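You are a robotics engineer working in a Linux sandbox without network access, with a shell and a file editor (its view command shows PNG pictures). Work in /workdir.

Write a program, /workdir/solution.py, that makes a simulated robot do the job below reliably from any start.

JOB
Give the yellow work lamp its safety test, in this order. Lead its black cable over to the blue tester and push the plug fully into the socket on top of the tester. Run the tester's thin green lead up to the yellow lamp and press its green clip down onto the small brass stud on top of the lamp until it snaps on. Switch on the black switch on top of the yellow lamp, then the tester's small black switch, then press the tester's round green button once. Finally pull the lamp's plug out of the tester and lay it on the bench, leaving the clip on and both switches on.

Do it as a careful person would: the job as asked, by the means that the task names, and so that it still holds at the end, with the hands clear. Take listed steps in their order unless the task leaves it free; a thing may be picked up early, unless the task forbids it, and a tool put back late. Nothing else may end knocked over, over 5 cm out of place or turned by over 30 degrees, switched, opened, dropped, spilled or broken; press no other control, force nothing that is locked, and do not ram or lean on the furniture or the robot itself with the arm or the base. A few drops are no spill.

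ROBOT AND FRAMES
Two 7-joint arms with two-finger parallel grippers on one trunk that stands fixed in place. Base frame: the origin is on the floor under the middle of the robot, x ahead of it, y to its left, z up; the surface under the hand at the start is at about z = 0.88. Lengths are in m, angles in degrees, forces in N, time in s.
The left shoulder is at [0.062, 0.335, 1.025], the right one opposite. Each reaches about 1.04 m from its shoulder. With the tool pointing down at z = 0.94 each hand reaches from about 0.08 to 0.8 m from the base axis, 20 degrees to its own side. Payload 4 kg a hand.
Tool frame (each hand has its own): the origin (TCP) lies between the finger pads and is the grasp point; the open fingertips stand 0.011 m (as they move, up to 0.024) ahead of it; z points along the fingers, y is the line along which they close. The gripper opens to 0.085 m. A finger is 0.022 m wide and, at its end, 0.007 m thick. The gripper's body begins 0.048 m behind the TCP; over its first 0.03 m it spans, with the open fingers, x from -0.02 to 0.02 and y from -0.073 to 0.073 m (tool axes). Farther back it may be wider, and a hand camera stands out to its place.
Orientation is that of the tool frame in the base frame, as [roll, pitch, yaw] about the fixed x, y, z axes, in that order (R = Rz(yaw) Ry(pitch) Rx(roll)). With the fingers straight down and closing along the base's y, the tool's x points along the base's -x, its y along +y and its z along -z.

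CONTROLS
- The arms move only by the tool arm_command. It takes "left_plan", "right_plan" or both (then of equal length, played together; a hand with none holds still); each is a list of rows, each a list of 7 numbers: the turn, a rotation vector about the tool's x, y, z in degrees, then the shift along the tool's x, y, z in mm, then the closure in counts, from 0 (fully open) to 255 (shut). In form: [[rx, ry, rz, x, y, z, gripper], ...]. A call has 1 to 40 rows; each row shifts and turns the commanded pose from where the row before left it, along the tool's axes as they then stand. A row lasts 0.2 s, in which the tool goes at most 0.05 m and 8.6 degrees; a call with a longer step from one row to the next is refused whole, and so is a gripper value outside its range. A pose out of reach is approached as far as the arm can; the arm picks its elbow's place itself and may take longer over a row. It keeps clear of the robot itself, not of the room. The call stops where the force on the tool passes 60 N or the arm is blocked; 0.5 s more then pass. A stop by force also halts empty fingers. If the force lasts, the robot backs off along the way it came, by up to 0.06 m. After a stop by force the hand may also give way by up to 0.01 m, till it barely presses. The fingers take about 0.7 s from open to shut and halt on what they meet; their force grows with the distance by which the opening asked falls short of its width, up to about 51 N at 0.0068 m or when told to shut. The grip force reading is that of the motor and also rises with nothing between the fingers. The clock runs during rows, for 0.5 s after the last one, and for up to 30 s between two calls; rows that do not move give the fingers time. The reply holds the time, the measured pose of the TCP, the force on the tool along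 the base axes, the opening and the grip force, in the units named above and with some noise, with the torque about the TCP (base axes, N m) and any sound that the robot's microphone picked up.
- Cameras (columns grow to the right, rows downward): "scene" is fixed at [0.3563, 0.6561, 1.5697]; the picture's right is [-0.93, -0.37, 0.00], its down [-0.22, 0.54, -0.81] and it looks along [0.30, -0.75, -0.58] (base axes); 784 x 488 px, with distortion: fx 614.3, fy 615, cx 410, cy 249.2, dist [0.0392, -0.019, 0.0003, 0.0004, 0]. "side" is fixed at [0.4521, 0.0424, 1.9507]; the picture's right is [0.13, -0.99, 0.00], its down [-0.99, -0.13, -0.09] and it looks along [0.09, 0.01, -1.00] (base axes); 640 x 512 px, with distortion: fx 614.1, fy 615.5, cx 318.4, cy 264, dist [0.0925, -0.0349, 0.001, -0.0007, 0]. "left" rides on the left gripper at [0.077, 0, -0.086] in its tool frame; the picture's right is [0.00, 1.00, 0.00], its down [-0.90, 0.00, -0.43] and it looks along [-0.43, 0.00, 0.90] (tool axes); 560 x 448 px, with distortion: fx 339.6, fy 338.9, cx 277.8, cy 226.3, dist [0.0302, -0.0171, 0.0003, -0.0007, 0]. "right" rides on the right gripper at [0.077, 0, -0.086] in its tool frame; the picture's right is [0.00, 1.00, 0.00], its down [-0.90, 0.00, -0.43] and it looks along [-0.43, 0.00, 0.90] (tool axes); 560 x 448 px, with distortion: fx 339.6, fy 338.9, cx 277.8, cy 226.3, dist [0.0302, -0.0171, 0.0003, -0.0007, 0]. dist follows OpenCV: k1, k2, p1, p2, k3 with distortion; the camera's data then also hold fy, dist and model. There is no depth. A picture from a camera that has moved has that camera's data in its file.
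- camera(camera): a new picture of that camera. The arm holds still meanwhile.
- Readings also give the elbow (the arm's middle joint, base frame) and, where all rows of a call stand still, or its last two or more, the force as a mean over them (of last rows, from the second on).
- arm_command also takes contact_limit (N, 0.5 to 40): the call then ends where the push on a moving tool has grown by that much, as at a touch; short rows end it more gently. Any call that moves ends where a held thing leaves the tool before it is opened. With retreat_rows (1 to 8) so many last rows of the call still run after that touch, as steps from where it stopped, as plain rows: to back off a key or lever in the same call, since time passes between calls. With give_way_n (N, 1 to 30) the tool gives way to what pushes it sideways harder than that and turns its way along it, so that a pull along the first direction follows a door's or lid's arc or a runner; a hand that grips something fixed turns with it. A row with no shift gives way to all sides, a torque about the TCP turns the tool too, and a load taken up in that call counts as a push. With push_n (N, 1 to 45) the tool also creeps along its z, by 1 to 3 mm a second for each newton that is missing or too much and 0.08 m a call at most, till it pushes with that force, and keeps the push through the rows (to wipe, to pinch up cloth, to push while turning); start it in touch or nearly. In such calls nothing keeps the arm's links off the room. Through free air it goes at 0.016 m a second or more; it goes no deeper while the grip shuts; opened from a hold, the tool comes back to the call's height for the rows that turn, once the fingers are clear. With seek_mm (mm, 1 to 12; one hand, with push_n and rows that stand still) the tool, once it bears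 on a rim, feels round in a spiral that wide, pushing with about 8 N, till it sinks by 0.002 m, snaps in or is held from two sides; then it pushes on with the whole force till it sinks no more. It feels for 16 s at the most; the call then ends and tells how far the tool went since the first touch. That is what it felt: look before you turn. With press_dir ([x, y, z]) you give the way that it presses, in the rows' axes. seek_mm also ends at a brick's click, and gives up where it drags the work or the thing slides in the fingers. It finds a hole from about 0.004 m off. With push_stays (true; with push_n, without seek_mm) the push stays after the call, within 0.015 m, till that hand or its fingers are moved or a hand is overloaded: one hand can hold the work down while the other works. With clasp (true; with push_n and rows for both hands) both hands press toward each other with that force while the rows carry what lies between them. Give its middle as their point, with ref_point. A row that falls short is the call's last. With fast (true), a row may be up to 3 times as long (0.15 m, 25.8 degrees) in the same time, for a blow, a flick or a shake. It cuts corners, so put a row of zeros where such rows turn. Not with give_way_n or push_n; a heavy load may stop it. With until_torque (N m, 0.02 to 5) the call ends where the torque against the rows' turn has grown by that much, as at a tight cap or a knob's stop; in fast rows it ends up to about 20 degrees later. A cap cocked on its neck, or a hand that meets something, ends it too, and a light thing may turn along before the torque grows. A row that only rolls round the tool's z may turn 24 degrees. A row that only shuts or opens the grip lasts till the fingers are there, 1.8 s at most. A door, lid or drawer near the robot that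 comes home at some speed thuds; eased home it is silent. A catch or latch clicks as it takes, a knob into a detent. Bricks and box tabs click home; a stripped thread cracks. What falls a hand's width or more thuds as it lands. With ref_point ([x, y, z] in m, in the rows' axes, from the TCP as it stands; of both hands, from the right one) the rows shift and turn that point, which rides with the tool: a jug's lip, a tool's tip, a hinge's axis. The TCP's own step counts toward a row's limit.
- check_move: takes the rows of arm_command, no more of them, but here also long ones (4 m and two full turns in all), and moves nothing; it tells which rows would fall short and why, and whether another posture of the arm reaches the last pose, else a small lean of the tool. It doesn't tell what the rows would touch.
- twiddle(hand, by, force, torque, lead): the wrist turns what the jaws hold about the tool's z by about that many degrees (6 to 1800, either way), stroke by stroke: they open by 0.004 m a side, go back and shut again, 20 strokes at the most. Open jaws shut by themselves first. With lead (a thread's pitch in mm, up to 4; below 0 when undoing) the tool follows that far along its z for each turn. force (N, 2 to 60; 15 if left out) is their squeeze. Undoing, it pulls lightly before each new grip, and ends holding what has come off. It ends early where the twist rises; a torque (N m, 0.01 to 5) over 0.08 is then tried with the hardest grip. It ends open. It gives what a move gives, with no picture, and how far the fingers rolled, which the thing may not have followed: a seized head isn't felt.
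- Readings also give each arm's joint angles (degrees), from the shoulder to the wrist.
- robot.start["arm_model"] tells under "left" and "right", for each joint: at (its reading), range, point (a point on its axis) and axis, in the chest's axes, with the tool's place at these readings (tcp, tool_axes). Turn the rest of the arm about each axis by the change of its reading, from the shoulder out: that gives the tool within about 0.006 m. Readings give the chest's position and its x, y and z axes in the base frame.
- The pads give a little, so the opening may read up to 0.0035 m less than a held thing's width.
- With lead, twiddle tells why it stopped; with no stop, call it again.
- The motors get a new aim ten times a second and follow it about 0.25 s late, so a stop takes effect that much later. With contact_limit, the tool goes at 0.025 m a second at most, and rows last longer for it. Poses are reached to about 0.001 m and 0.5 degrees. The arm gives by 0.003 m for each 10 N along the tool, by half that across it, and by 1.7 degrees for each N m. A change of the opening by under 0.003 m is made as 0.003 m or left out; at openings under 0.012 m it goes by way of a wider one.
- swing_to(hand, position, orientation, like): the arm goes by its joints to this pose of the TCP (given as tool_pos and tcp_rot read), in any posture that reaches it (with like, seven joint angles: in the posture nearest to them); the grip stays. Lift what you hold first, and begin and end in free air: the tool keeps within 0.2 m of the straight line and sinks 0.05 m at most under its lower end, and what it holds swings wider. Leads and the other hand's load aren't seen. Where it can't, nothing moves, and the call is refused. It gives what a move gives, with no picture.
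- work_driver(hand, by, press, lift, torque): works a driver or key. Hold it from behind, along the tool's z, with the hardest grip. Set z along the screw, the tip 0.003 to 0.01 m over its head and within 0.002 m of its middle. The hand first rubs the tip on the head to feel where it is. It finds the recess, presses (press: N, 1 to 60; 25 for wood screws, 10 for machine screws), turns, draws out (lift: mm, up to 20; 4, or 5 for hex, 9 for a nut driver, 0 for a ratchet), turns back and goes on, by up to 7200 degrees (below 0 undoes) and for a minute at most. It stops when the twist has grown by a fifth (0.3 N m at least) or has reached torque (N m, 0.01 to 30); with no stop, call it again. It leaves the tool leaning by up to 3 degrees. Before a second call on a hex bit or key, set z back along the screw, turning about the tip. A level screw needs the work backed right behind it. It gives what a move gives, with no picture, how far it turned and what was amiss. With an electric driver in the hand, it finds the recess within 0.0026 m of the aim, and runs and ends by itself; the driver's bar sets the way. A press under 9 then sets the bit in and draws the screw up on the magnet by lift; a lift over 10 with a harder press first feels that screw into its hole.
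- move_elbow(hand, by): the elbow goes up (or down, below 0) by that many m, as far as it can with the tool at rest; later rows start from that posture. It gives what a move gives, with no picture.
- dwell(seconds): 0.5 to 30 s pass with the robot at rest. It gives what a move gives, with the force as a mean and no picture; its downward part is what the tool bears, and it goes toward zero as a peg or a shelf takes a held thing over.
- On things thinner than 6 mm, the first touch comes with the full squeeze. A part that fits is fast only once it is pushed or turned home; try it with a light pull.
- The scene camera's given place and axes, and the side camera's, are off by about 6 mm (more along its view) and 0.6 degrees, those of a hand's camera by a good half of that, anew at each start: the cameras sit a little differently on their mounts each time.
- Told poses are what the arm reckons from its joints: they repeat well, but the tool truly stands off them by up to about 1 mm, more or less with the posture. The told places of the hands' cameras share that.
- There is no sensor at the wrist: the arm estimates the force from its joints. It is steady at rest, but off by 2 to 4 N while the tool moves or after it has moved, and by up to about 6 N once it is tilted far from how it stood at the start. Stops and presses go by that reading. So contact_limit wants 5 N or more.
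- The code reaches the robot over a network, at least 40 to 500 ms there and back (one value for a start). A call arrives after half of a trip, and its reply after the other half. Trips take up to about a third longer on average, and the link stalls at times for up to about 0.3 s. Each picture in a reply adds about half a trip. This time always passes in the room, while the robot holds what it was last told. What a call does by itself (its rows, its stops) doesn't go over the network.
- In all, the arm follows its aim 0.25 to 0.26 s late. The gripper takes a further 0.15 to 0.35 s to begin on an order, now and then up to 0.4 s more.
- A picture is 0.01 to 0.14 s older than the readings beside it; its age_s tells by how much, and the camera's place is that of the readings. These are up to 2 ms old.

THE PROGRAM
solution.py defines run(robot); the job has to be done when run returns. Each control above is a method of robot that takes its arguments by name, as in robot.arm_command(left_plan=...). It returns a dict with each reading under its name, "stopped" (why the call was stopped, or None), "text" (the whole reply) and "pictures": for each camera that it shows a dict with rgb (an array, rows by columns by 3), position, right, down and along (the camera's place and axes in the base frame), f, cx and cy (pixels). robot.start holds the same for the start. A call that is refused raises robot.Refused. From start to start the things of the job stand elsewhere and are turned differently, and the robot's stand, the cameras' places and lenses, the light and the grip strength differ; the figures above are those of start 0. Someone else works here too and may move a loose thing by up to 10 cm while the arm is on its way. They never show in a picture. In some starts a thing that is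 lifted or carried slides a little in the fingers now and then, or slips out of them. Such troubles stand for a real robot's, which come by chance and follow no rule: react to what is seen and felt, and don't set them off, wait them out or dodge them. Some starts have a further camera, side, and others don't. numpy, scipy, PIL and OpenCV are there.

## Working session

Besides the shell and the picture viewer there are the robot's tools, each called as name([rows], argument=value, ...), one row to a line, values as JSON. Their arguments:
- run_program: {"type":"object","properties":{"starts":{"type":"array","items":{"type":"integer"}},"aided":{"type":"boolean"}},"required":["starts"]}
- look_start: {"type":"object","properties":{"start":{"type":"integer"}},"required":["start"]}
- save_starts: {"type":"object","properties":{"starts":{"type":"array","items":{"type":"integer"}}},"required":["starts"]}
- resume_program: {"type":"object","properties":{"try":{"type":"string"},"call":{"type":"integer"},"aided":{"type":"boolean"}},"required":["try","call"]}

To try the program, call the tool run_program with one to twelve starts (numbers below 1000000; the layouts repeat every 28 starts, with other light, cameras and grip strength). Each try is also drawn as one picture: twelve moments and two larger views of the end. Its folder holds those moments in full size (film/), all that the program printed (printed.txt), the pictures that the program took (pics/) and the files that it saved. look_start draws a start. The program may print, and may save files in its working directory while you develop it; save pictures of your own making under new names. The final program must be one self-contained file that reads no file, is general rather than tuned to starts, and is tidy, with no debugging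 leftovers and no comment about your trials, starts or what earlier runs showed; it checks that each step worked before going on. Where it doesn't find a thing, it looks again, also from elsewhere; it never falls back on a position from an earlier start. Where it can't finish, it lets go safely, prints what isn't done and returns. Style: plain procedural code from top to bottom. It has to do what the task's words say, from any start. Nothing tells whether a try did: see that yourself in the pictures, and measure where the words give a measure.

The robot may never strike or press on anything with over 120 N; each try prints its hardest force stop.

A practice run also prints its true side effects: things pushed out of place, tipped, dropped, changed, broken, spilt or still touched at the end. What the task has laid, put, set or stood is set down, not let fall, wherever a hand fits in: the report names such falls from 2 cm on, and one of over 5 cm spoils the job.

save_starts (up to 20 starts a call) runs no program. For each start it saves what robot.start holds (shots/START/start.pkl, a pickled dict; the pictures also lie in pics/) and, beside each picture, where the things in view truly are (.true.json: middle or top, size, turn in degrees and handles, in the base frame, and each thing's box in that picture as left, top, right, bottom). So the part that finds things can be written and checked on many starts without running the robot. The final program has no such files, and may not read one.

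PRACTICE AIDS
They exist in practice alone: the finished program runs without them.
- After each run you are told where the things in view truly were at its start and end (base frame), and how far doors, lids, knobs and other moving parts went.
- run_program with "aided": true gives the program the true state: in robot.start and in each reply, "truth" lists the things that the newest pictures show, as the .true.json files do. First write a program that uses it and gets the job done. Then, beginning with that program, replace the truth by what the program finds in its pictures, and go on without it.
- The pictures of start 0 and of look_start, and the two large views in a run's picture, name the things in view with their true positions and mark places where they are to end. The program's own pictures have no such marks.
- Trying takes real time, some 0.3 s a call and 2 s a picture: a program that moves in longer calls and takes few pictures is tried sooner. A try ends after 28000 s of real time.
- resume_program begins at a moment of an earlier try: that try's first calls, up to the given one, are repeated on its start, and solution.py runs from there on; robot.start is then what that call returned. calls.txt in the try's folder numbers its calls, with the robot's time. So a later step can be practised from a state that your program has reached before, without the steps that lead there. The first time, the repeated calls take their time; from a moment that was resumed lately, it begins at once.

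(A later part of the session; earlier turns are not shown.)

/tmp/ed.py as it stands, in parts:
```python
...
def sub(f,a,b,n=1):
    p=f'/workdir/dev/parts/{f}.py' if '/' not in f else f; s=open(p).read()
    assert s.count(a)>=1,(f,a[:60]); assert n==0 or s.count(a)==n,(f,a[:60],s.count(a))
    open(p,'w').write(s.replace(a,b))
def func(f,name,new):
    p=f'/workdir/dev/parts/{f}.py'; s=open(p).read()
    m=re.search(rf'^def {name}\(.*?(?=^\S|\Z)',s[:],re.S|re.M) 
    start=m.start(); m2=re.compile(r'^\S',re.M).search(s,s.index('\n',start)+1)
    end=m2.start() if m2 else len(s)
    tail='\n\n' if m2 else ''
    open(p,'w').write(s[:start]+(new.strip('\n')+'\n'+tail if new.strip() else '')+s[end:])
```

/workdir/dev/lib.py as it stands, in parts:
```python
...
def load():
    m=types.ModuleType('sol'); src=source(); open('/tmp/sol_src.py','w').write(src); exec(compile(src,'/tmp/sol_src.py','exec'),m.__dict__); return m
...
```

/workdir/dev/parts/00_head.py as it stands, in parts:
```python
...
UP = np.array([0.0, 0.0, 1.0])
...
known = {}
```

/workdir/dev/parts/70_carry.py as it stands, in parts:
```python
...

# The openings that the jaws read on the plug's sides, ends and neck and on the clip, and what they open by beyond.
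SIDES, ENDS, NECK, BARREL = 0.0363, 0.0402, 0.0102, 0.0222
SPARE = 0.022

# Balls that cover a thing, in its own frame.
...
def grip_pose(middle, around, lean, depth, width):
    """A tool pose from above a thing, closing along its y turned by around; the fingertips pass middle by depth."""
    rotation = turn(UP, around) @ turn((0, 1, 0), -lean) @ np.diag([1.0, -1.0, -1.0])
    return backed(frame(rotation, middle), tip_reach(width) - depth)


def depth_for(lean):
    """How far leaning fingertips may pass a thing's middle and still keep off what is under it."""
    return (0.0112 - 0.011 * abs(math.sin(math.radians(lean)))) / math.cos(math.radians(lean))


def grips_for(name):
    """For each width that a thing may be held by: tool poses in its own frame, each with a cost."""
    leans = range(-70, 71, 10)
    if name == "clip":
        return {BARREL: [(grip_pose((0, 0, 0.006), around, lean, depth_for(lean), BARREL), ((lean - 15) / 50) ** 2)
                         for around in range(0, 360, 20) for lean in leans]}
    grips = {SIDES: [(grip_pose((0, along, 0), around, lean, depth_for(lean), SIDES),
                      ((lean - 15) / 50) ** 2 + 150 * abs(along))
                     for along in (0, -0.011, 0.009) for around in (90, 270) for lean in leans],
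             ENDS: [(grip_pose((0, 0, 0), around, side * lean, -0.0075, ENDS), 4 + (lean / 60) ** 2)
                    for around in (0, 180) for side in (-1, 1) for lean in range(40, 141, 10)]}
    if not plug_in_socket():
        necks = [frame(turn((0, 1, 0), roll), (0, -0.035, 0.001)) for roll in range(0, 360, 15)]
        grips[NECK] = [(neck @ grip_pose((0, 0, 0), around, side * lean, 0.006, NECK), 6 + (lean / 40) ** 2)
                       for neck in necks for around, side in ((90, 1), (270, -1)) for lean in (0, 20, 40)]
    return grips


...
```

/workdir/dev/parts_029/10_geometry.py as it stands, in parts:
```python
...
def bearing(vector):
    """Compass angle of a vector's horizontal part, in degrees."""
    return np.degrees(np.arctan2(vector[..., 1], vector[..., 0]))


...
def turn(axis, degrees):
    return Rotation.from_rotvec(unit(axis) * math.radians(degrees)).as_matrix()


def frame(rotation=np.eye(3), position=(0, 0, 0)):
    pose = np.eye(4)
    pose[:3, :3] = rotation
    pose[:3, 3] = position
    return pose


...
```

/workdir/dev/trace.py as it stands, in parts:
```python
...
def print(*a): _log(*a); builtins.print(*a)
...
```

```bash
cd /workdir; cat dev/parts/60_find.py; cat dev/k1.py; cat dev/fake.py
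```

```text
# ---------------------------------------------------------------- finding the things

# A shape is its colour, its convex parts, and the height in its own frame under which its outline is not used.
SHAPES = {
    "tester": ("blue", [rounded_box((0.0835, 0.132, 0.03), 0.0095, (0, 0.0685, 0.0304))], 0.045),
    "lamp": ("yellow", [rounded_box((0.06, 0.025, 0.03), 0.008, (0, 0, 0.1397))], 0.155),
    "switch": ("black", [rounded_box((0.0057, 0.0037, 0.01), 0.0016, (0, 0, 0.01))], -1),
    "plug": ("black", [rounded_box(PLUG_HALF, 0.006),
                       rod((0, 1, 0), ((0, -0.019, 0.001), 0.0054), ((0, -0.034, 0.001), 0.0054))], -1),
    "clip": ("green", [rod(UP, ((0, 0, -0.012), 0.0113), ((0, 0, 0.0144), 0.01), ((0, 0, 0.017), 0.008)),
                       rod((0, 1, 0), ((0, -0.01, -0.0103), 0.0037), ((0, -0.02, -0.0103), 0.0037))], -1),
}
ON_BENCH = (0.01, 0.01, 0.0002, 0.1, 0.1, 6)


def survey(shift=0.0):
    """Both hands look over the bench from several poses, and so do the fixed cameras."""
    for hand in HANDS:
        want_fingers(hand, OPEN)
        if not park(hand):
            return
    views = [take_picture(camera) for camera in known["fixed cameras"]]
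    for position, heading, tilt in SURVEY:
        move_both({hand: mirrored(hand, np.array(position) + [shift, 0, 0], heading, tilt) for hand in HANDS})
        views += [take_picture(hand) for hand in HANDS]
    move_both({hand: rest_pose(hand) for hand in HANDS})
    for hand in HANDS:
        if hand not in known["mount error"]:
            calibrate(hand, [view for view in views if view["camera"] == hand])
    known["survey"] = views
    find_lamp(views)
    for place in likely_places(views, "red", [BENCH_Z + 0.165], (0.116, 0.048)):
        known["other lamp"] = shifted(place, -0.165 * UP)


def patch(view, image, middle, radius):
    """An image's values on a level square round a point, with their places and distances from it."""
    steps = np.arange(-radius, radius, 0.0004)
    points = grid(middle[0] + steps, middle[1] + steps, middle[2])
    pixels = project(view, points)
    clear = in_picture(view, pixels).all() and not hidden(view["pose"][:3, 3], middle, view["screens"])
    return sample(image, pixels), points, np.linalg.norm(points - middle, axis=-1) if clear else None


def find_tester():
    """Places the tester by the outline of its case and then by the two holes of its socket."""
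    views = [view for view in known["survey"] if view["camera"] in HANDS]
    for place in likely_places(known["survey"], "blue", [BENCH_Z + 0.06], (0.26, 0.16)):
        for yaw in (-90, 90):
            pose = place @ frame(turn(UP, yaw)) @ frame(position=(0, -0.0685, -0.06))
            pose, share = fit(views, SHAPES["tester"], pose, ON_BENCH)
            middles = []
            for view in views:
                black, points, away = patch(view, tone(view, "black"), placed(pose, SOCKET), 0.018)
                if away is not None:
                    holes = np.clip(black + 0.3, 0, 1) * (away < 0.018)
                    if 100 < holes.sum() < 500:
                        middles.append(np.average(points.reshape(-1, 3), axis=0, weights=holes.ravel()))
            if share > 0.3 and len(middles) >= 2:
                known["tester"] = frame(pose[:3, :3], np.median(middles, axis=0) - SOCKET)
                return True
    return False


def stud_evidence(views, lamp):
    """Above zero where the pictures show a dark spot at the stud's place on the lamp, below where they show none."""
    evidence = 0.0
    for view in views:
        bright, _, away = patch(view, view["rgb"][..., :2].sum(axis=-1), placed(lamp, STUD), 0.016)
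        green = patch(view, tone(view, "green"), placed(lamp, STUD), 0.008)[0]
        if away is not None and green.max() < 0.5:
            contrast = 1 - bright[away < 0.004].mean() / np.median(bright[(away > 0.013) & (away < 0.016)])
            evidence += np.clip(contrast - 0.08, -0.08, 0.15)
    return evidence


def place_lamp(pose, views):
    """Notes the lamp's pose: with the clip, once that is on, and till then turned round if the stud is opposite."""
    turned = pose @ frame(turn(UP, 180))
    if known["clip is on"]:
        known["clip"] = pose @ inverse(known["lamp"]) @ known["clip"]
    elif stud_evidence(views, turned) > stud_evidence(views, pose) + 0.04:
        pose = turned
    known["lamp"] = pose


def find_lamp(views):
    near = [view for view in views if view["camera"] in HANDS]
    for place in likely_places(views, "yellow", [BENCH_Z + 0.165], (0.116, 0.048)):
        pose, share = fit(near, SHAPES["lamp"], shifted(place, -0.165 * UP), ON_BENCH, (25, 16, 12, 8, 5, 3, 2))
        if share > 0.3:
            sides = (pose, pose @ frame(turn(UP, 180)))
            place_lamp(min(sides, key=lambda side: turn_between(side, known.get("lamp", pose))), near)
            return True
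    return False


def look_at(hand, target, distance, wish, load=None, leave_out=(), unseen=()):
    """A picture of target from a free pose; wish gives a cost for the direction from target to the camera.

    Where there is room, the camera stays farther off than that distance, which keeps the fingers over loops of cable.
    """
    poses = np.array([viewing_pose(target, distance + more, heading, tilt)
                      for more in (0, 0.045) for heading in range(-135, 136, 15) for tilt in range(10, 81, 10)])
    cameras = poses[:, :3, :3] @ CAMERA_PLACE + poses[:, :3, 3]
    cost = 2 * awkwardness(hand, poses, OPEN if load is None else opening(hand), load, leave_out)
    cost += wish(unit(cameras - target)) + distance_between(poses, aim(hand)) + turn_between(poses, aim(hand)) / 150
    cost += (np.maximum(BENCH_Z + 0.15 - poses[:, 2, 3], 0) / 0.04) ** 2
    rim = target + 0.02 * np.array([level(degrees) for degrees in range(0, 360, 60)])
    screens = obstacles(leave_out + unseen) + hand_boxes(other_hand(hand), hand)[-2:]
    for index in np.flatnonzero(np.isfinite(cost)):
        cost[index] += 4 * hidden(cameras[index], rim, screens).mean()
    for index in np.argsort(cost)[:min(3, np.isfinite(cost).sum())]:
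        before = known["reading"]
        if travel(hand, poses[index], load, leave_out):
            return take_picture(hand)
        if known["reading"]["stopped"] and known["reading"] is not before:
            break
    return None


def from_above(directions):
    return (angle_between(directions, UP) / 25) ** 2


def nearer_hand(target):
    return min(HANDS, key=lambda hand: np.linalg.norm(target - shoulder(hand)))


def check_lamp(hand, load=None, leave_out=()):
    """Looks at the lamp from above and places it anew, wherever it now stands."""
    for _ in range(3):
        before = known["lamp"]
        view = look_at(hand, placed(before, LAMP_PIVOT), 0.22, from_above, load, leave_out, ("lamp switch", "clip"))
        if view is None:
            return None
        pose, share = fit([view], SHAPES["lamp"], before, ON_BENCH, (25, 12, 8, 5, 3, 2))
        if share > 0.5 and distance_between(pose, before) < 0.02:
            place_lamp(pose, [view])
            return view
        if not find_lamp([view]):
            find_lamp([view] + [take_picture(camera) for camera in known["fixed cameras"] + [other_hand(hand)]])
    return None


def resting_poses(name, position):
    """Ways in which the plug or the clip is likely to lie here, each with a handicap for how seldom it does."""
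    if name == "plug":
        leans = [(turn((1, 0, 0), tilt), 0.0) for tilt in (0, 20, 40, 70, -25, -70)]
        leans += [(turn((0, 1, 0), roll), 0.03) for roll in (-90, 90)]
    else:
        leans = [(np.eye(3), 0.0)] + [(turn((0, 1, 0), 90) @ turn(UP, roll), 0.03) for roll in range(0, 360, 60)]
    return [(frame(turn(UP, yaw) @ lean, position), handicap) for lean, handicap in leans for yaw in range(0, 360, 20)]


def contrast(views, shape, pose):
    """A rough measure of how well a shape covers its colour and no more."""
    colour, parts, _ = shape
    total = 0.0
    for view in views:
        points, normals = outline(view, parts, pose, 4.0)
        if len(points):
            pixels = project(view, placed(pose, points))[:, None] + np.array([-3, 3])[:, None] * normals[:, None]
            inside, outside = np.clip(sample(tone(view, colour), pixels), 0, 1).mean(axis=0)
            total += inside - 0.5 * outside
    return total / len(views)


def pin_evidence(views, pose):
    """How clearly something thin stands out where the pins of a plug in this pose would be."""
    total = 0.0
    for view, tip in itertools.product(views, PIN_TIPS):
        points = placed(pose, tip + np.outer(np.linspace(0.002, 0.014, 7), UP))
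        across = 0.0045 * unit(np.cross(pose[:3, 2], points[0] - view["pose"][:3, 3]))
        strip = points[:, None] + np.array([-1, 0, 1])[:, None] * across
        covered = hidden(view["pose"][:3, 3], strip, view["screens"] + [box(pose, -PLUG_HALF, PLUG_HALF)])
        left, pin, right = np.moveaxis(sample(view["rgb"], project(view, strip)), 1, 0)
        standout = np.minimum(np.abs(pin - left).mean(axis=1), np.abs(pin - right).mean(axis=1))
        total += np.sum(np.clip(standout / 10 - 1, -1, 2)[~covered.any(axis=1)])
    return total


def pins_side(views, pose):
    """The plug's outline is the same upside down; this picks the pose whose pins show and stand on, not in, things."""
    def merit(side):
        lowest = room_at(placed(side, np.vstack([PIN_TIPS, *SHAPES["plug"][1]])), obstacles(("socket",))).min()
        return pin_evidence(views, side) / 10 + side[2, 2] + min(lowest + 0.004, 0) / 0.003 - abs(lowest) / 0.008

    return max((pose, pose @ frame(turn((0, 1, 0), 180))), key=merit)


def scored_fits(views, name, guesses, reaches):
    """Fits from the most promising guesses, each with a score: the share of its outline that fits, plus pins seen."""
    shape, fits = SHAPES[name], []
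    for pose, handicap in sorted(guesses, key=lambda guess: guess[1] / 2 - contrast(views, shape, guess[0]))[:10]:
        pose, score = fit(views, shape, pose, (0.005, 0.005, 0.005, 12, 8, 12), reaches)
        if name == "plug":
            pose = pins_side(views, pose)
            score += np.clip(pin_evidence(views, pose) / 200, 0, 0.25)
        fits.append((score - handicap, pose))
    return fits


def pose_in(views, name, position):
    """The pose of the plug or the clip near a position and its score; poor fits are tried again, turned all ways."""
    radius = 0.0205 if name == "plug" else 0.013
    ball = (SHAPES[name][0], [rounded_box(np.full(3, radius), radius)], -1)
    middle = fit(views, ball, frame(position=position), (0.01, 0.01, 0.01, 0, 0, 0), (24, 16, 12))[0][:3, 3]
    fits = scored_fits(views, name, resting_poses(name, middle), (12, 8, 5, 3, 2))
    for _ in range(6):
        fits.sort(key=lambda entry: -entry[0])
        if not 0.2 < fits[0][0] < 0.68:
            break
        guesses = [(pose @ frame(rotation) @ small_move(known["random"].normal(0, 3 * [0.003] + 3 * [0.2])), 0.03)
                   for _, pose in fits[:10] for rotation in Rotation.create_group("O").as_matrix()]
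        fits += scored_fits(views, name, guesses, (7, 5, 3, 2))
    score, pose = max(fits, key=lambda entry: entry[0])
    return pose, score


def cable_near(views, middle):
    """Points round a place that are black in all of these views, and not for a known thing: a cable."""
    steps = np.arange(-0.06, 0.061, 0.003)
    heights = np.arange(max(BENCH_Z + 0.003, middle[2] - 0.03), middle[2] + 0.07, 0.003)
    points = np.array([grid(middle[0] + steps, middle[1] + steps, height) for height in heights])
    dark = boxes_of("plate", "foot", "yoke", "switch", "plug")
    if "plug" in known:
        dark.append(box(known["plug"], (-0.008, -0.055, -0.008), (0.008, 0.0, 0.009)))
    black = len(views) > 1
    for view in views:
        pixels = project(view, points.reshape(len(heights), -1, 3))
        black = black & (sample(cv2.dilate(tone(view, "black"), np.ones((3, 3))), pixels) > 0.5)
    points = points.reshape(len(heights), -1, 3)[black]
    for view in views:
        origin = view["pose"][:3, 3]
        points = points[~hidden(origin, origin + 3 * (points - origin), view["screens"] + dark)]
    return points


def places_for(name, views, count):
    """Where these views suggest the plug or the clip: on the bench, on the tester, in the socket or on the lamp."""
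    size, heights = (0.036, (0.018, 0.031, 0.08, 0.109)) if name == "plug" else (0.022, (0.016, 0.076, 0.19))
    solids = boxes_of("head", "foot", "yoke", "plate", "tester", "socket", "button", "outlet", "gun", "wall")
    places = likely_places(views, SHAPES[name][0], BENCH_Z + np.array(heights), (size, size), count, solids)
    return [place[:3, 3] for place in places if np.linalg.norm(place[:3, 3] - placed(known["tester"], BUTTON)) > 0.03]


def socket_goals():
    """The plug's two poses in the socket, each with a cost; its cable had better leave toward the wall."""
    return [(known["tester"] @ frame(turn(UP, yaw), PLUG_HOME), cost) for yaw, cost in ((90, 0), (-90, 4))]


def above_home(pose):
    return pose[2, 3] - placed(known["tester"], PLUG_HOME)[2]


def seated(pose):
    """The plug's pose when it is home, the same way round as this one."""
    return min((goal for goal, _ in socket_goals()), key=lambda goal: turn_between(goal, pose))


def plug_in_socket():
    """Whether the plug, as last seen, stands with its pins in the socket."""
    plug = known.get("plug")
    return plug is not None and distance_between(plug, seated(plug)) < 0.017 and turn_between(plug, seated(plug)) < 25


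def socket_is_filled(views):
    """Whether it is black where the top of a seated plug would be; that holds also with the cable lying across."""
    top = placed(known["tester"], PLUG_HOME + PLUG_HALF * UP)
    patches = [patch(view, tone(view, "black"), top, 0.011) for view in views]
    shares = [np.mean(black > 0.3) for black, _, away in patches if away is not None]
    return len(shares) > 0 and min(shares) > 0.8


def two_more_views(hand, place, views):
    """Adds close views of a place: the very first from above, and each other one from well aside of those so far."""
    def apart(ways):
        sights = [view["pose"][:3, 3] - place for view in views]
        return sum((np.maximum(42 - angle_between(ways, sight), 0) / 12) ** 2 for sight in sights)

    for _ in range(2):
        view = look_at(hand, place, 0.2, apart if views else from_above)
        if view is None:
            break
        views = views + [view]
    return views


def map_cable(hand, name, views):
    """Notes where the black cable runs near a thing; beside the clip, a third view tells that more exactly."""
    middle = known[name][:3, 3]
    known["cable"] = cable_near(views, middle)
    if name == "clip" and len(views) == 2 and np.sum(np.linalg.norm(known["cable"] - middle, axis=1) < 0.04) > 10:
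        across = unit(np.cross(*(view["pose"][:3, 3] - middle for view in views)))
        third = look_at(hand, middle, 0.22, lambda ways: (np.maximum(0.55 - np.abs(ways @ across), 0) / 0.12) ** 2,
                        unseen=(name,))
        if third:
            known["cable"] = cable_near(views + [third], middle)


def best_find(name, views, place, radius):
    """The best pose that these views give the plug or the clip near a place, clear of other things, and its score."""
    best, best_score = frame(position=place), 0.0
    for near in places_for(name, views, 3) if views else []:
        if math.dist(near[:2], place[:2]) < radius and best_score < 0.68:
            pose, score = pose_in(views, name, near)
            if score > best_score and room_at(pose[:3, 3], obstacles()) > 0.005:
                best, best_score = pose, score
    return best, best_score


def look_closely(name, place, least_score, allowance=0.0, follow=True):
    """Places the plug or the clip from close views of a place; tells whether it is there.

    Its fit needs that score, less the allowance if it lies right at the place. What shows only near the rim of the
    pictures is followed up with new ones, and so is a doubtful fit.
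    """
    hand = nearer_hand(place)
    want_fingers(hand, OPEN)
    if distance_between(aim(other_hand(hand)), frame(position=place)) < 0.35:
        park(other_hand(hand))
    views = two_more_views(hand, place, [])
    in_socket = name == "plug" and socket_is_filled(views)
    pose, score = best_find(name, views, place, 0.16 if follow else 0.06)
    away = math.dist(pose[:3, 3], place)
    needed = 0.62 if in_socket else least_score - allowance * np.clip((0.1 - away) / 0.06, 0, 1)
    promising = score > (needed if in_socket else needed - 0.12)
    if promising and away > 0.06 and follow:
        return look_closely(name, pose[:3, 3], least_score, 0.05, False)
    if promising and score < 0.6:
        views = two_more_views(hand, pose[:3, 3], views)
        pose, score = best_find(name, views, pose[:3, 3], 0.06)
        needed = min(needed, least_score - 0.045 * (len(views) - 2))
    if score > needed:
        known[name] = pose
    elif in_socket:
        fits = [fit(views, SHAPES[name], goal, (0.001, 0.001, 0.005, 2, 2, 2)) for goal, _ in socket_goals()]
        known[name] = max(fits, key=lambda entry: entry[1])[0]
    if name == "plug" and plug_in_socket():
        known[name] = shifted(seated(known[name]), above_home(known[name]) * UP)
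    if name in known:
        map_cable(hand, name, views)
    return name in known


def find_loose(name):
    """Finds the plug or the clip: where it was last, else by the views of the whole bench, else by new ones."""
    least_score, shifts = 0.55, (None, 0.0, 0.05)
    if name in known:
        if look_closely(name, known.pop(name)[:3, 3], least_score, 0.17):
            return True
        shifts = (0.0, 0.05, -0.03)
    for shift in shifts:
        if shift is not None:
            survey(shift)
        if any(look_closely(name, place, least_score) for place in places_for(name, known["survey"], 4)[:3]):
            return True
        least_score -= 0.07
    return False


def switch_is_on(view, pivot):
    off, on = (fit([view], SHAPES["switch"], pivot @ frame(turn((1, 0, 0), lean)), (0.001,) * 3 + (2,) * 3, (4, 2))[1]
               for lean in (30, -30))
    return on > max(off, 0.2)
"""planning on the kinematic stand-in: python3 dev/k1.py RUN[:x,y,yaw,roll] ..."""
import warnings; warnings.simplefilter('ignore')
exec(open('/workdir/dev/off.py').read()); exec(open('/workdir/dev/fake.py').read())
import time
def take_picture(h): return None
def check_hold(*a): pass
def solve(show=True):
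    say=print if show else lambda *a: None
    for it in range(4):
        t=time.time(); hand=take_hold('plug',socket_goals())
        if not hand: say(' no hold'); continue
        say(' hold',hand,known['grip width'],short(inverse(known['hold'])),'tool',short(aim(hand)),'%.1f s'%(time.time()-t))
        goal=best_goal(hand,'plug',socket_goals()) if known['firm'] else None
        lift(hand); lead_round_lamp(hand,socket_goals()[0][0])
        if goal is not None:
            n=len(f.path); ok=bring_in_low(hand,goal); say(' socket',ok,short(held_pose(hand)),short(aim(hand)))
            if ok: return it+1
        t=time.time(); lay_down(hand,'plug',socket_goals()); say(' laid',short(known['plug']),'%.1f s'%(time.time()-t))
        f.block=0; park(hand)
    return 0
if __name__=='__main__':
  for a in sys.argv[1:]:
    d='/workdir/runs/'+a.split(':')[0]; use_run(d); f=fake_start(); first_poses(d)
    if ':' in a:
        x,y,yaw,roll=eval(a.split(':')[1]); known['plug']=frame(turn(UP,yaw)@turn((0,1,0),roll),(x,y,BENCH_Z+(0.0177 if roll else 0.031)))
    print(a,short(known['plug']),short(known['lamp'])); solve()
"""a kinematic stand-in for the robot; exec after off.py"""
class Fake:
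    class Refused(Exception): pass
    def __init__(s): s.q={h:elbow_up(h,rest_pose(h)[None])[0] for h in HANDS}; s.w={h:OPEN for h in HANDS}; s.path=[]; s.block=0
    def reading(s):
        r={'text':'','stopped':None,'time_s':0.0}
        for h in HANDS:
            t,p,_=arm_chain(h,s.q[h][None]); r.update({f'{h}_joint angles':s.q[h],f'{h}_tool_pos':t[0,:3,3],f'{h}_tcp_rot':Rotation.from_matrix(t[0,:3,:3]).as_euler('xyz',degrees=True),f'{h}_width':max(s.w[h],s.block if known.get('holder')==h else 0),f'{h}_elbow':p[0,3],f'{h}_wrist_force':[0,0,0]})
        return r
    def arm_command(s,**k):
        for h in HANDS:
            g=arm_chain(h,s.q[h][None])[0][0]
            for row in k.get(h+'_plan',[]):
                g=g@frame(Rotation.from_rotvec(row[:3],degrees=True).as_matrix(),np.array(row[3:6])/1000)
                if k.get('contact_limit') and known.get('holder')==h and (g@known['hold'])[2,3]<BENCH_Z+0.02: break
                s.q[h]=step_joints(h,s.q[h][None],g[None],4)[0]; s.w[h]=OPEN*(1-row[6]/255); s.path.append((h,g))
        return s.reading()
    def move_elbow(s,hand,by): s.q[hand]=elbow_up(hand,arm_chain(hand,s.q[hand][None])[0])[0]; return s.reading()
    def swing_to(s,hand,position,orientation,like): s.q[hand]=np.array(like); return s.reading()
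def fake_start():
    f=Fake(); known.update({'robot':f,'reading':f.reading(),'holder':None,'closure':dict.fromkeys(HANDS,0),'tried':[],'sounds':[],'cable':np.zeros((0,3)),'random':np.random.default_rng(0),'clip is on':False}); known['aim']={h:measured(h) for h in HANDS}; return f
def close_on(hand,name,grip,width):
    move(hand,known[name]@grip); known['robot'].block=width
    known.update({"holder": hand, "hold": inverse(grip), "held": name, "firm": width!=NECK, "grip width": width}); set_fingers(hand,0); known["taken from"] = known.pop(name); return True
def first_poses(d):
    import re
    T=open(d+'/trace.txt').read()
    def P(m): return frame(Rotation.from_euler('xyz',eval(m[2]),degrees=True).as_matrix(),np.array(eval(m[1]))/1000)
    known['plug']=P(re.search(r'pose_in .* plug .*-> \(\[(\[[^]]*\]) (\[[^]]*\])',T))
    m=re.search(r'lamp (\[[^]]*\]) y([-\d.]+)',T); known['lamp']=frame(turn(UP,float(m[2])),eval(m[1])[:2]+[BENCH_Z]); known.pop('clip',None)
```

```bash
cd /workdir; cat dev/parts/20_arm.py | sed -n 1,200p; cat dev/parts/40_motion.py; python3 -c "
import json;d=json.load(open('shots/0/pics/000_side.true.json'));print(json.dumps(d)[:1500])"
```

```text
# ---------------------------------------------------------------- model of the arms

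def arm_chain(hand, angles):
    """Tool poses, joint points and joint axes for a stack of joint angles."""
    model = known["model"][hand]
    count = len(angles)
    rotation, origin = np.tile(np.eye(3), (count, 1, 1)), np.tile(known["chest"], (count, 1))
    points, axes = np.empty((count, 7, 3)), np.empty((count, 7, 3))
    for joint in range(7):
        point, axis = np.array(model["point"][joint]), unit(model["axis"][joint])
        points[:, joint], axes[:, joint] = rotation @ point + origin, rotation @ axis
        angle = np.radians(angles[:, joint] - model["at"][joint])[:, None, None]
        skew = np.cross(np.eye(3), axis)
        rotation = rotation @ (np.eye(3) + np.sin(angle) * skew + (1 - np.cos(angle)) * (skew @ skew))
        origin = points[:, joint] - rotation @ point
    tool = np.tile(np.eye(4), (count, 1, 1))
    tool[:, :3, :3] = rotation @ unit(model["tool_axes"]).T
    tool[:, :3, 3] = rotation @ model["tcp"] + origin
    return tool, points, axes


def jacobian(tool, points, axes):
    return np.concatenate([np.cross(axes, tool[:, None, :3, 3] - points), axes], axis=2).transpose(0, 2, 1)


def pose_error(tool, goal):
    spin = goal[:, :3, :3] @ tool[:, :3, :3].transpose(0, 2, 1)
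    return np.hstack([goal[:, :3, 3] - tool[:, :3, 3], Rotation.from_matrix(spin).as_rotvec()])


def step_joints(hand, angles, goal, rounds):
    """Joint angles nearer to the goal poses by the least joint motion, as the arm chooses them."""
    for _ in range(rounds):
        tool, points, axes = arm_chain(hand, angles)
        slope = jacobian(tool, points, axes)
        pull = np.linalg.solve(slope @ slope.transpose(0, 2, 1) + 1e-4 * np.eye(6), pose_error(tool, goal)[..., None])
        change = np.degrees(slope.transpose(0, 2, 1) @ pull)[..., 0]
        angles = angles + change / np.maximum(1, np.abs(change).max(axis=1, keepdims=True) / 25)
    return angles


def elbow_up(hand, goal):
    """Joint angles for a stack of tool poses, with the elbow above the line from shoulder to wrist."""
    _, points, _ = arm_chain(hand, np.zeros((1, 7)))
    upper, fore = np.linalg.norm(points[0, 3] - points[0, 1]), np.linalg.norm(points[0, 5] - points[0, 3])
    line = goal[:, :3, 3] - WRIST_TO_TCP * goal[:, :3, 2] - points[0, 1]
    span = np.clip(np.linalg.norm(line, axis=1), 0.2, upper + fore - 0.004)
    angles = np.zeros((len(goal), 7))
    angles[:, 0] = -bearing(line) if hand == "left" else bearing(line)
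    angles[:, 1] = angle_between(line, UP) - np.degrees(np.arccos((upper**2 + span**2 - fore**2) / (2 * upper * span)))
    angles[:, 3] = 180 - np.degrees(np.arccos((upper**2 + fore**2 - span**2) / (2 * upper * fore)))
    angles[:, 5] = 45.0
    for _ in range(12):
        tool, points, axes = arm_chain(hand, angles)
        wrist = axes[:, 4:].transpose(0, 2, 1)
        normal = wrist.transpose(0, 2, 1) @ wrist + 0.02 * np.eye(3)
        change = np.degrees(np.linalg.solve(normal, wrist.transpose(0, 2, 1) @ pose_error(tool, goal)[:, 3:, None]))
        angles[:, 4:] += np.clip(change[..., 0], -35, 35)
    return step_joints(hand, angles, goal, 5)


def elbow_aside(points):
    """How far the elbow stands off the upright plane through shoulder and wrist."""
    return np.abs(np.sum((points[:, 3] - points[:, 1]) * unit(np.cross(points[:, 5] - points[:, 1], UP)), axis=1))


def tip_reach(width):
    """How far the fingertips stand ahead of the TCP at this opening."""
    return 0.024 - 0.013 * (width / OPEN) ** 2.3


def hand_balls(width):
    """Balls (x, y, z, radius) in the tool frame that cover the hand at this opening."""
    tip, half = tip_reach(width), width / 2
    finger = [(x, half + 0.004, tip - back, 0.004) for x in (-0.007, 0.007) for back in (0.004, 0.016, 0.03)]
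    finger += [(0, half + 0.013, tip - 0.036, 0.014), (0, 0.5 * half + 0.028, tip - 0.058, 0.02),
               (0, 0.25 * half + 0.042, -0.07, 0.021), (0.06, 0.027, -0.172, 0.034), (-0.048, 0.01, -0.1, 0.021)]
    body = [(0, 0, -0.075, 0.032), (0, 0, -0.11, 0.042), (0.083, 0, -0.098, 0.025), (-0.048, 0, -0.125, 0.027)]
    body += [(0, 0, z, 0.048) for z in (-0.15, -0.19, -0.23, -0.27)]
    return np.array(finger + [(x, -y, z, radius) for x, y, z, radius in finger] + body)


def arm_balls(tool, points, width, load=None):
    """Centres and radii of balls that cover hand, load and arm, for stacks of postures."""
    balls = hand_balls(width) if load is None else np.vstack([hand_balls(width), load])
    centres = [balls[:, :3] @ tool[:, :3, :3].transpose(0, 2, 1) + tool[:, None, :3, 3]]
    radii = [balls[:, 3]]
    upper_arm, forearm = (0.055, 0.05, 0.05, 0.05, 0.055, 0.07), (0.06, 0.047, 0.045, 0.05, 0.06)
    for first, last, sizes in ((1, 3, upper_arm), (3, 5, forearm)):
        share = np.linspace(0, 1, len(sizes) + 1)[1:, None]
        centres.append(points[:, None, first] * (1 - share) + points[:, None, last] * share)
        radii.append(sizes)
    return np.concatenate(centres, axis=1), np.concatenate(radii)


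# ---------------------------------------------------------------- moving the arms

def other_hand(hand):
    return HANDS[hand == "left"]


def shoulder(hand):
    return np.array(known["model"][hand]["point"][1]) + known["chest"]


def joints(hand):
    return np.array(known["reading"][f"{hand}_joint angles"], float)


def measured(hand):
    reading = known["reading"]
    rotation = Rotation.from_euler("xyz", reading[f"{hand}_tcp_rot"], degrees=True).as_matrix()
    return frame(rotation, reading[f"{hand}_tool_pos"])


def aim(hand):
    """The pose that the hand was last told to take."""
    return known["aim"][hand]


def force(hand):
    return np.array(known["reading"][f"{hand}_wrist_force"], float)


def opening(hand):
    return known["reading"][f"{hand}_width"]


def call(control, **arguments):
    """Uses one of the robot's controls and keeps the readings and the sounds of its reply."""
    reply = getattr(known["robot"], control)(**arguments)
    known["sounds"] += [line for line in reply["text"].splitlines() if line.startswith("heard")]
    if control != "camera":
        known["reading"] = reply
    return reply


def listen():
    known["sounds"] = []


def heard(sound):
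    """Whether there was such a sound since listening began."""
    return any(sound in line for line in known["sounds"])


def plan_of(hand, rows):
    return {f"{hand}_plan": [[float(value) for value in row] + [known["closure"][hand]] for row in rows]}


def send(hand, rows, **options):
    """Plays rows on one hand; tells whether they ran to their end."""
    for first in range(0, len(rows), 40):
        call("arm_command", **plan_of(hand, rows[first:first + 40]), **options)
        if known["reading"]["stopped"] or "push_n" in options:
            known["aim"][hand] = measured(hand)
            return not known["reading"]["stopped"]
    return True


def rows_along(start, poses, pace):
    rows = []
    for goal in poses:
        shift = goal[:3, 3] - start[:3, 3]
        spin = Rotation.from_matrix(start[:3, :3].T @ goal[:3, :3]).as_rotvec(degrees=True)
        count = int(max(np.linalg.norm(shift) / pace, np.linalg.norm(spin) / min(8.0, 300 * pace))) + 1
        for pose in between(start, goal, np.arange(count) / count):
            rows.append(np.r_[spin / count, 1000 * pose[:3, :3].T @ shift / count])
        start = goal
    return rows


def move(hand, *poses, pace=0.035, **options):
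    """Straight moves through these poses, at pace metres a row; tells whether nothing stopped them."""
    rows = rows_along(aim(hand), poses, pace)
    known["aim"][hand] = poses[-1]
    return send(hand, rows + [np.zeros(6)], **options)


def move_both(goals):
    """Straight moves of both hands at once, well above the bench."""
    rows = {hand: rows_along(aim(hand), [goals[hand]], 0.04) for hand in HANDS}
    count = max(map(len, rows.values())) + 1
    plans = [plan_of(hand, rows[hand] + [np.zeros(6)] * (count - len(rows[hand]))) for hand in HANDS]
    call("arm_command", **plans[0], **plans[1])
    known["aim"] = {hand: measured(hand) if known["reading"]["stopped"] else goals[hand] for hand in HANDS}


def off_aim(hand):
    return distance_between(aim(hand), measured(hand)) > 0.003 or turn_between(aim(hand), measured(hand)) > 1.5


def forget_strain(hand):
    """In free air: lets the arm catch up with its aim, or else makes the aim agree with the arm."""
    if off_aim(hand):
        send(hand, [np.zeros(6)] * 3)
    if off_aim(hand):
        known["aim"][hand] = measured(hand)


def settle_at(hand, goal, pace=0.015):
    """Moves to a pose in free air and takes out what the arm misses it by."""
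    move(hand, goal, pace=pace)
    for _ in range(2):
        if distance_between(goal, measured(hand)) < 0.0009 and turn_between(goal, measured(hand)) < 0.9:
            break
        move(hand, between(aim(hand), aim(hand) @ inverse(measured(hand)) @ goal, [0.75])[0])


def want_fingers(hand, width):
    """Sets the opening that the next rows ask for."""
    known["closure"][hand] = int(np.clip(round(255 * (1 - width / OPEN)), 0, 255))


def set_fingers(hand, width):
    want_fingers(hand, width)
    send(hand, [np.zeros(6)])


def press(hand, push, rows=7, **options):
    """Pushes straight down with this force."""
    down = -aim(hand)[2, :3]
    send(hand, [np.zeros(6)] * rows, push_n=push, press_dir=down.tolist(), **options)


def press_till_snap(hand, pushes):
    """Presses harder and harder till something snaps in, then eases off; tells whether it did."""
    for push in pushes:
        if not heard("snap"):
            press(hand, push)
    if not heard("snap") and force(hand)[2] > 38:
        send(hand, [np.r_[0, 0, 0, -aim(hand)[2, :3]]] * 5 + [np.zeros(6)] * 2)
    press(hand, 2, rows=5)
    return heard("snap")


def raise_elbow(hand):
    ideal = arm_chain(hand, elbow_up(hand, aim(hand)[None]))[1][0, 3]
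    elbow = np.array(known["reading"][f"{hand}_elbow"])
    if np.linalg.norm(ideal - elbow) > 0.06 and ideal[2] - elbow[2] > 0.005:
        try:
            call("move_elbow", hand=hand, by=float(ideal[2] - elbow[2]))
        except known["robot"].Refused:
            return


def travel(hand, goal, load=None, leave_out=(), pace=0.04, extra_cost=None):
    """Takes the hand to a pose by a way that is clear of everything known; tells whether it got there."""
    forget_strain(hand)
    width = max(opening(hand), OPEN * (1 - known["closure"][hand] / 255))
    for count, spread in ((40, 0.7), (200, 1.3), (400, 1.8)):
        routes = detours(hand, goal, count, spread)
        cost = trace(hand, routes, width, load, leave_out)
        if extra_cost:
            cost = cost + [extra_cost(route) for route in routes]
        if np.isfinite(cost.min()):
            if not move(hand, *routes[np.argmin(cost)], pace=pace):
                return False
            raise_elbow(hand)
            forget_strain(hand)
            if 0.003 < distance_between(goal, aim(hand)) < 0.03:
                move(hand, goal, pace=0.01)
            return distance_between(goal, measured(hand)) < 0.008
    return False


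def mirrored(hand, position, heading, tilt):
    """A pose of the left hand, or its mirror image for the right one."""
    side = 1 if hand == "left" else -1
    return tool_pose(np.array(position) * [1, side, 1], side * heading, tilt)


def rest_pose(hand):
    return mirrored(hand, (0.42, 0.36, 1.27), 0, 35)


def swing(hand, goal, angles):
    """Takes the hand to a pose by its joints, in the posture nearest to these angles, if the arm can."""
    orientation = Rotation.from_matrix(goal[:3, :3]).as_euler("xyz", degrees=True).tolist()
    try:
        call("swing_to", hand=hand, position=goal[:3, 3].tolist(), orientation=orientation, like=angles.tolist())
    except known["robot"].Refused:
        return
    known["aim"][hand] = measured(hand) if known["reading"]["stopped"] else goal


def swing_to_rest(hand):
    """Swings a hand that is well above the bench to its rest, in the posture with the elbow up."""
    swing(hand, rest_pose(hand), elbow_up(hand, rest_pose(hand)[None])[0])
    forget_strain(hand)


def swing_elbow_in(hand):
    """Swings the elbow inward with the tool at rest; that shares an upward pull out among the shoulder's joints."""
    goal, angles = aim(hand), joints(hand)[None]
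    upright = elbow_up(hand, goal[None])[0]
    for _ in range(6):
        for _ in range(4):
            free = np.linalg.svd(jacobian(*arm_chain(hand, angles))[0])[2][-1]
            angles = step_joints(hand, angles + 6 * np.sign(free[0]) * free, goal[None], 2)
        if joints(hand)[0] - upright[0] > 41 or clearance(hand, angles, opening(hand))[0] < 0.005:
            break
        swing(hand, goal, angles[0])
    forget_strain(hand)


def park(hand):
    """Takes an empty hand back to its rest."""
    goal = rest_pose(hand)
    if (distance_between(aim(hand), goal) > 0.01 or turn_between(aim(hand), goal) > 3) and not travel(hand, goal):
        return False
    if np.abs(joints(hand) - elbow_up(hand, goal[None])[0]).max() > 20:
        swing_to_rest(hand)
    return True
{"time_s": 0.0, "things": [{"name": "yellow task lamp plug", "centre": [0.871, 0.069, 0.902], "size": [0.036, 0.04, 0.045], "yaw": 174.0, "tilt": 15, "foot_top_z": [0.875, 0.929], "box": [311, 63, 344, 90]}, {"name": "test outlet on top of the appliance tester", "centre": [0.6, -0.195, 0.958], "size": [0.084, 0.084, 0.035], "yaw": 90.0, "tilt": 0, "foot_top_z": [0.94, 0.975], "box": [441, 217, 503, 276]}, {"name": "yellow task lamp", "centre": [0.613, 0.248, 0.967], "size": [0.154, 0.1, 0.174], "yaw": 11.0, "tilt": 0, "foot_top_z": [0.88, 1.054], "box": [176, 153, 242, 253]}, {"name": "yellow task lamp switch", "centre": [0.614, 0.243, 1.06], "handles": [[0.614, 0.24, 1.065]], "moves": "turns", "axis": [-0.98, -0.18, 0.0], "pivot": [0.613, 0.248, 1.051], "now": -0.0, "shut_open": [0.0, 60.0], "box": [190, 186, 199, 196]}, {"name": "appliance tester power switch", "centre": [0.565, -0.035, 0.95], "handles": [[0.562, -0.035, 0.955]], "moves": "turns", "axis": [0.0, 1.0, 0.0], "pivot": [0.57, -0.035,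 0.941], "now": -0.0, "shut_open": [0.0, 60.0], "box": [367, 251, 375, 260]}, {"name": "appliance tester test button", "centre": [0.57, -0.09, 0.944], "handles": [[0.57, -0.09, 0.948]], "moves": "slides", "axis": [0.0, 0.0, -1.0], "now": -0.0, "shut_open": [0.0, 0.004], "box": [398, 250, 411, 264]}, {"name": "voltage pen switch", "centre": [0.417, -0.333, 0.908], "handles": [[0.417, -0.331, 0.911]], "moves": "turns", "axis": [0.98, -0.17, 0.0], "pivot": [0.416, -0.336, 0.902], "now":
```

```bash
cd /workdir; python3 -c "
import json;d=json.load(open('shots/0/pics/000_side.true.json'))
for t in d['things']:
    if 'clip' in t['name']: print(t)"; cat dev/ed.py; cp -r dev/parts dev/parts_031
cat > /tmp/e1.py <<'EOF'
exec(open('/workdir/dev/ed.py').read())
sub('70_carry', '''# The openings that the jaws read on the plug's sides, ends and neck and on the clip, and what they open by beyond.
SIDES, ENDS, NECK, BARREL = 0.0363, 0.0402, 0.0102, 0.0222
SPARE = 0.022
''', '''# The openings that the jaws read on the plug's sides, ends and neck, and across and along the clip.
SIDES, ENDS, NECK, BARREL, LENGTH = 0.0363, 0.0402, 0.0102, 0.0222, 0.0345

# How much wider than a thing the jaws open.
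SPARE = 0.022
''')
func('70_carry', 'depth_for', '''def depth_for(lean, room=0.0112):
    """How far leaning fingertips may pass a thing's middle and still keep off what is this far under it."""
    return (room - 0.011 * abs(math.sin(math.radians(lean)))) / math.cos(math.radians(lean))


def last_pose(name):
    """How a thing lies, or how it lay before it was picked up."""
    return known[name] if name in known else known["taken from"]


def grips_on_lying_clip():
    """Across its barrel the jaws close level; along it, they are only good for moving the clip out of a corner."""
    upward, across, along = bearing(last_pose("clip")[2, :3]), [], []
    for side, room, slant in itertools.product((-1, 1), (0.0085, 0.0065), range(-30, 51, 10)):
        around, depth, shallow = upward + 90 + 90 * side, depth_for(slant, room), (0.0085 - room) / 0.002
        middle = (0, 0, min(0.006, 0.008 - slant / 1e4))
        across.append((grip_pose(middle, around, side * (90 - slant), depth, BARREL), shallow + (side < 0)))
        lying = frame(turn(UP, upward) @ turn((0, 1, 0), 90))
        along.append((lying @ grip_pose((0, 0, 0), 90 * side, slant, depth, LENGTH), 6 + shallow + (slant / 30) ** 2))
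    return {BARREL: across, LENGTH: along}
''')
sub('70_carry', '''    if name == "clip":
        return {BARREL: [(grip''', '''    if name == "clip" and last_pose(name)[2, 2] < 0.5:
        return grips_on_lying_clip()
    if name == "clip":
        return {BARREL: [(grip''')
EOF
python3 /tmp/e1.py; grep -n "def bearing" -A4 dev/parts/10_geometry.py; cat dev/off.py | head -40
```

```text
{'name': 'green earth clip', 'centre': [0.52, 0.12, 0.897], 'size': [0.024, 0.024, 0.034], 'yaw': -90.0, 'tilt': 0, 'foot_top_z': [0.88, 0.914], 'box': [270, 266, 284, 285]}
import re,sys
def sub(f,a,b,n=1):
    p=f'/workdir/dev/parts/{f}.py' if '/' not in f else f; s=open(p).read()
    assert s.count(a)>=1,(f,a[:60]); assert n==0 or s.count(a)==n,(f,a[:60],s.count(a))
    open(p,'w').write(s.replace(a,b))
def func(f,name,new):
    p=f'/workdir/dev/parts/{f}.py'; s=open(p).read()
    m=re.search(rf'^def {name}\(.*?(?=^\S|\Z)',s[:],re.S|re.M) 
    start=m.start(); m2=re.compile(r'^\S',re.M).search(s,s.index('\n',start)+1)
    end=m2.start() if m2 else len(s)
    tail='\n\n' if m2 else ''
    open(p,'w').write(s[:start]+(new.strip('\n')+'\n'+tail if new.strip() else '')+s[end:])
14:def bearing(vector):
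15-    """Compass angle of a vector's horizontal part, in degrees."""
16-    return np.degrees(np.arctan2(vector[..., 1], vector[..., 0]))
17-
18-
import sys,os,pickle; sys.path.insert(0,'/workdir/dev')
import numpy as np
from rv import load_run, rgb
src=''.join(open('/workdir/dev/parts/'+f).read() for f in sorted(os.listdir('/workdir/dev/parts')) if f.endswith('.py')); exec(src)
def use_run(d):
    V,K=load_run(d); known.clear(); known.update(K)
    known['reading']={}
    for h in HANDS:
        known['aim'][h]=rest_pose(h); known['reading'][f'{h}_joint angles']=elbow_up(h,rest_pose(h)[None])[0]
    known['tried']=[]
    return V
def short(x): return f"[{np.round(x[:3, 3] * 1000, 1).tolist()} {np.round(Rotation.from_matrix(x[:3, :3]).as_euler('xyz', degrees=True), 1).tolist()}]"
def why(hand,pose,width,leave=()):
    q=elbow_up(hand,pose[None]); tool,p,_=arm_chain(hand,q); c,r=arm_balls(tool,p,width)
    best=min(((box_distance(b,c)[0]-r).min(),n,int((box_distance(b,c)[0]-r).argmin())) for n,b in named_boxes().items() if n not in leave)
    return f"wrist {np.linalg.norm(pose[:3,3]-WRIST_TO_TCP*pose[:3,2]-shoulder(hand)):.3f} q {np.round(q[0]).astype(int).tolist()} room {best[0]:.3f} {best[1]} ball {best[2]}"
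def overlay(vs,name,poses,out,size=70,z=4):
    rows=[]
    for v in vs:
        c=np.clip(project(v,poses[0][:3,3]).astype(int),0,np.array(v['rgb'].shape[1::-1])-1); ims=[]
        for im in (v['rgb'],np.repeat((np.clip(tone(v,SHAPES[name][0]),0,1)*255).astype(np.uint8)[...,None],3,2)):
            im=cv2.copyMakeBorder(im,size,size,size,size,0)[c[1]:c[1]+2*size,c[0]:c[0]+2*size]; im=cv2.resize(im,None,fx=z,fy=z,interpolation=cv2.INTER_CUBIC)
            for p,col in zip(poses,((255,0,0),(0,255,0),(0,128,255))):
                pts,_=outline(v,SHAPES[name][1],p,3.0)
                for q in project(v,placed(p,pts)): cv2.circle(im,tuple(((q-c+size+0.5)*z).astype(int)),2,col,-1)
            ims.append(im)
        rows.append(np.vstack(ims))
    cv2.imwrite(out,np.hstack(rows)[...,::-1])
```

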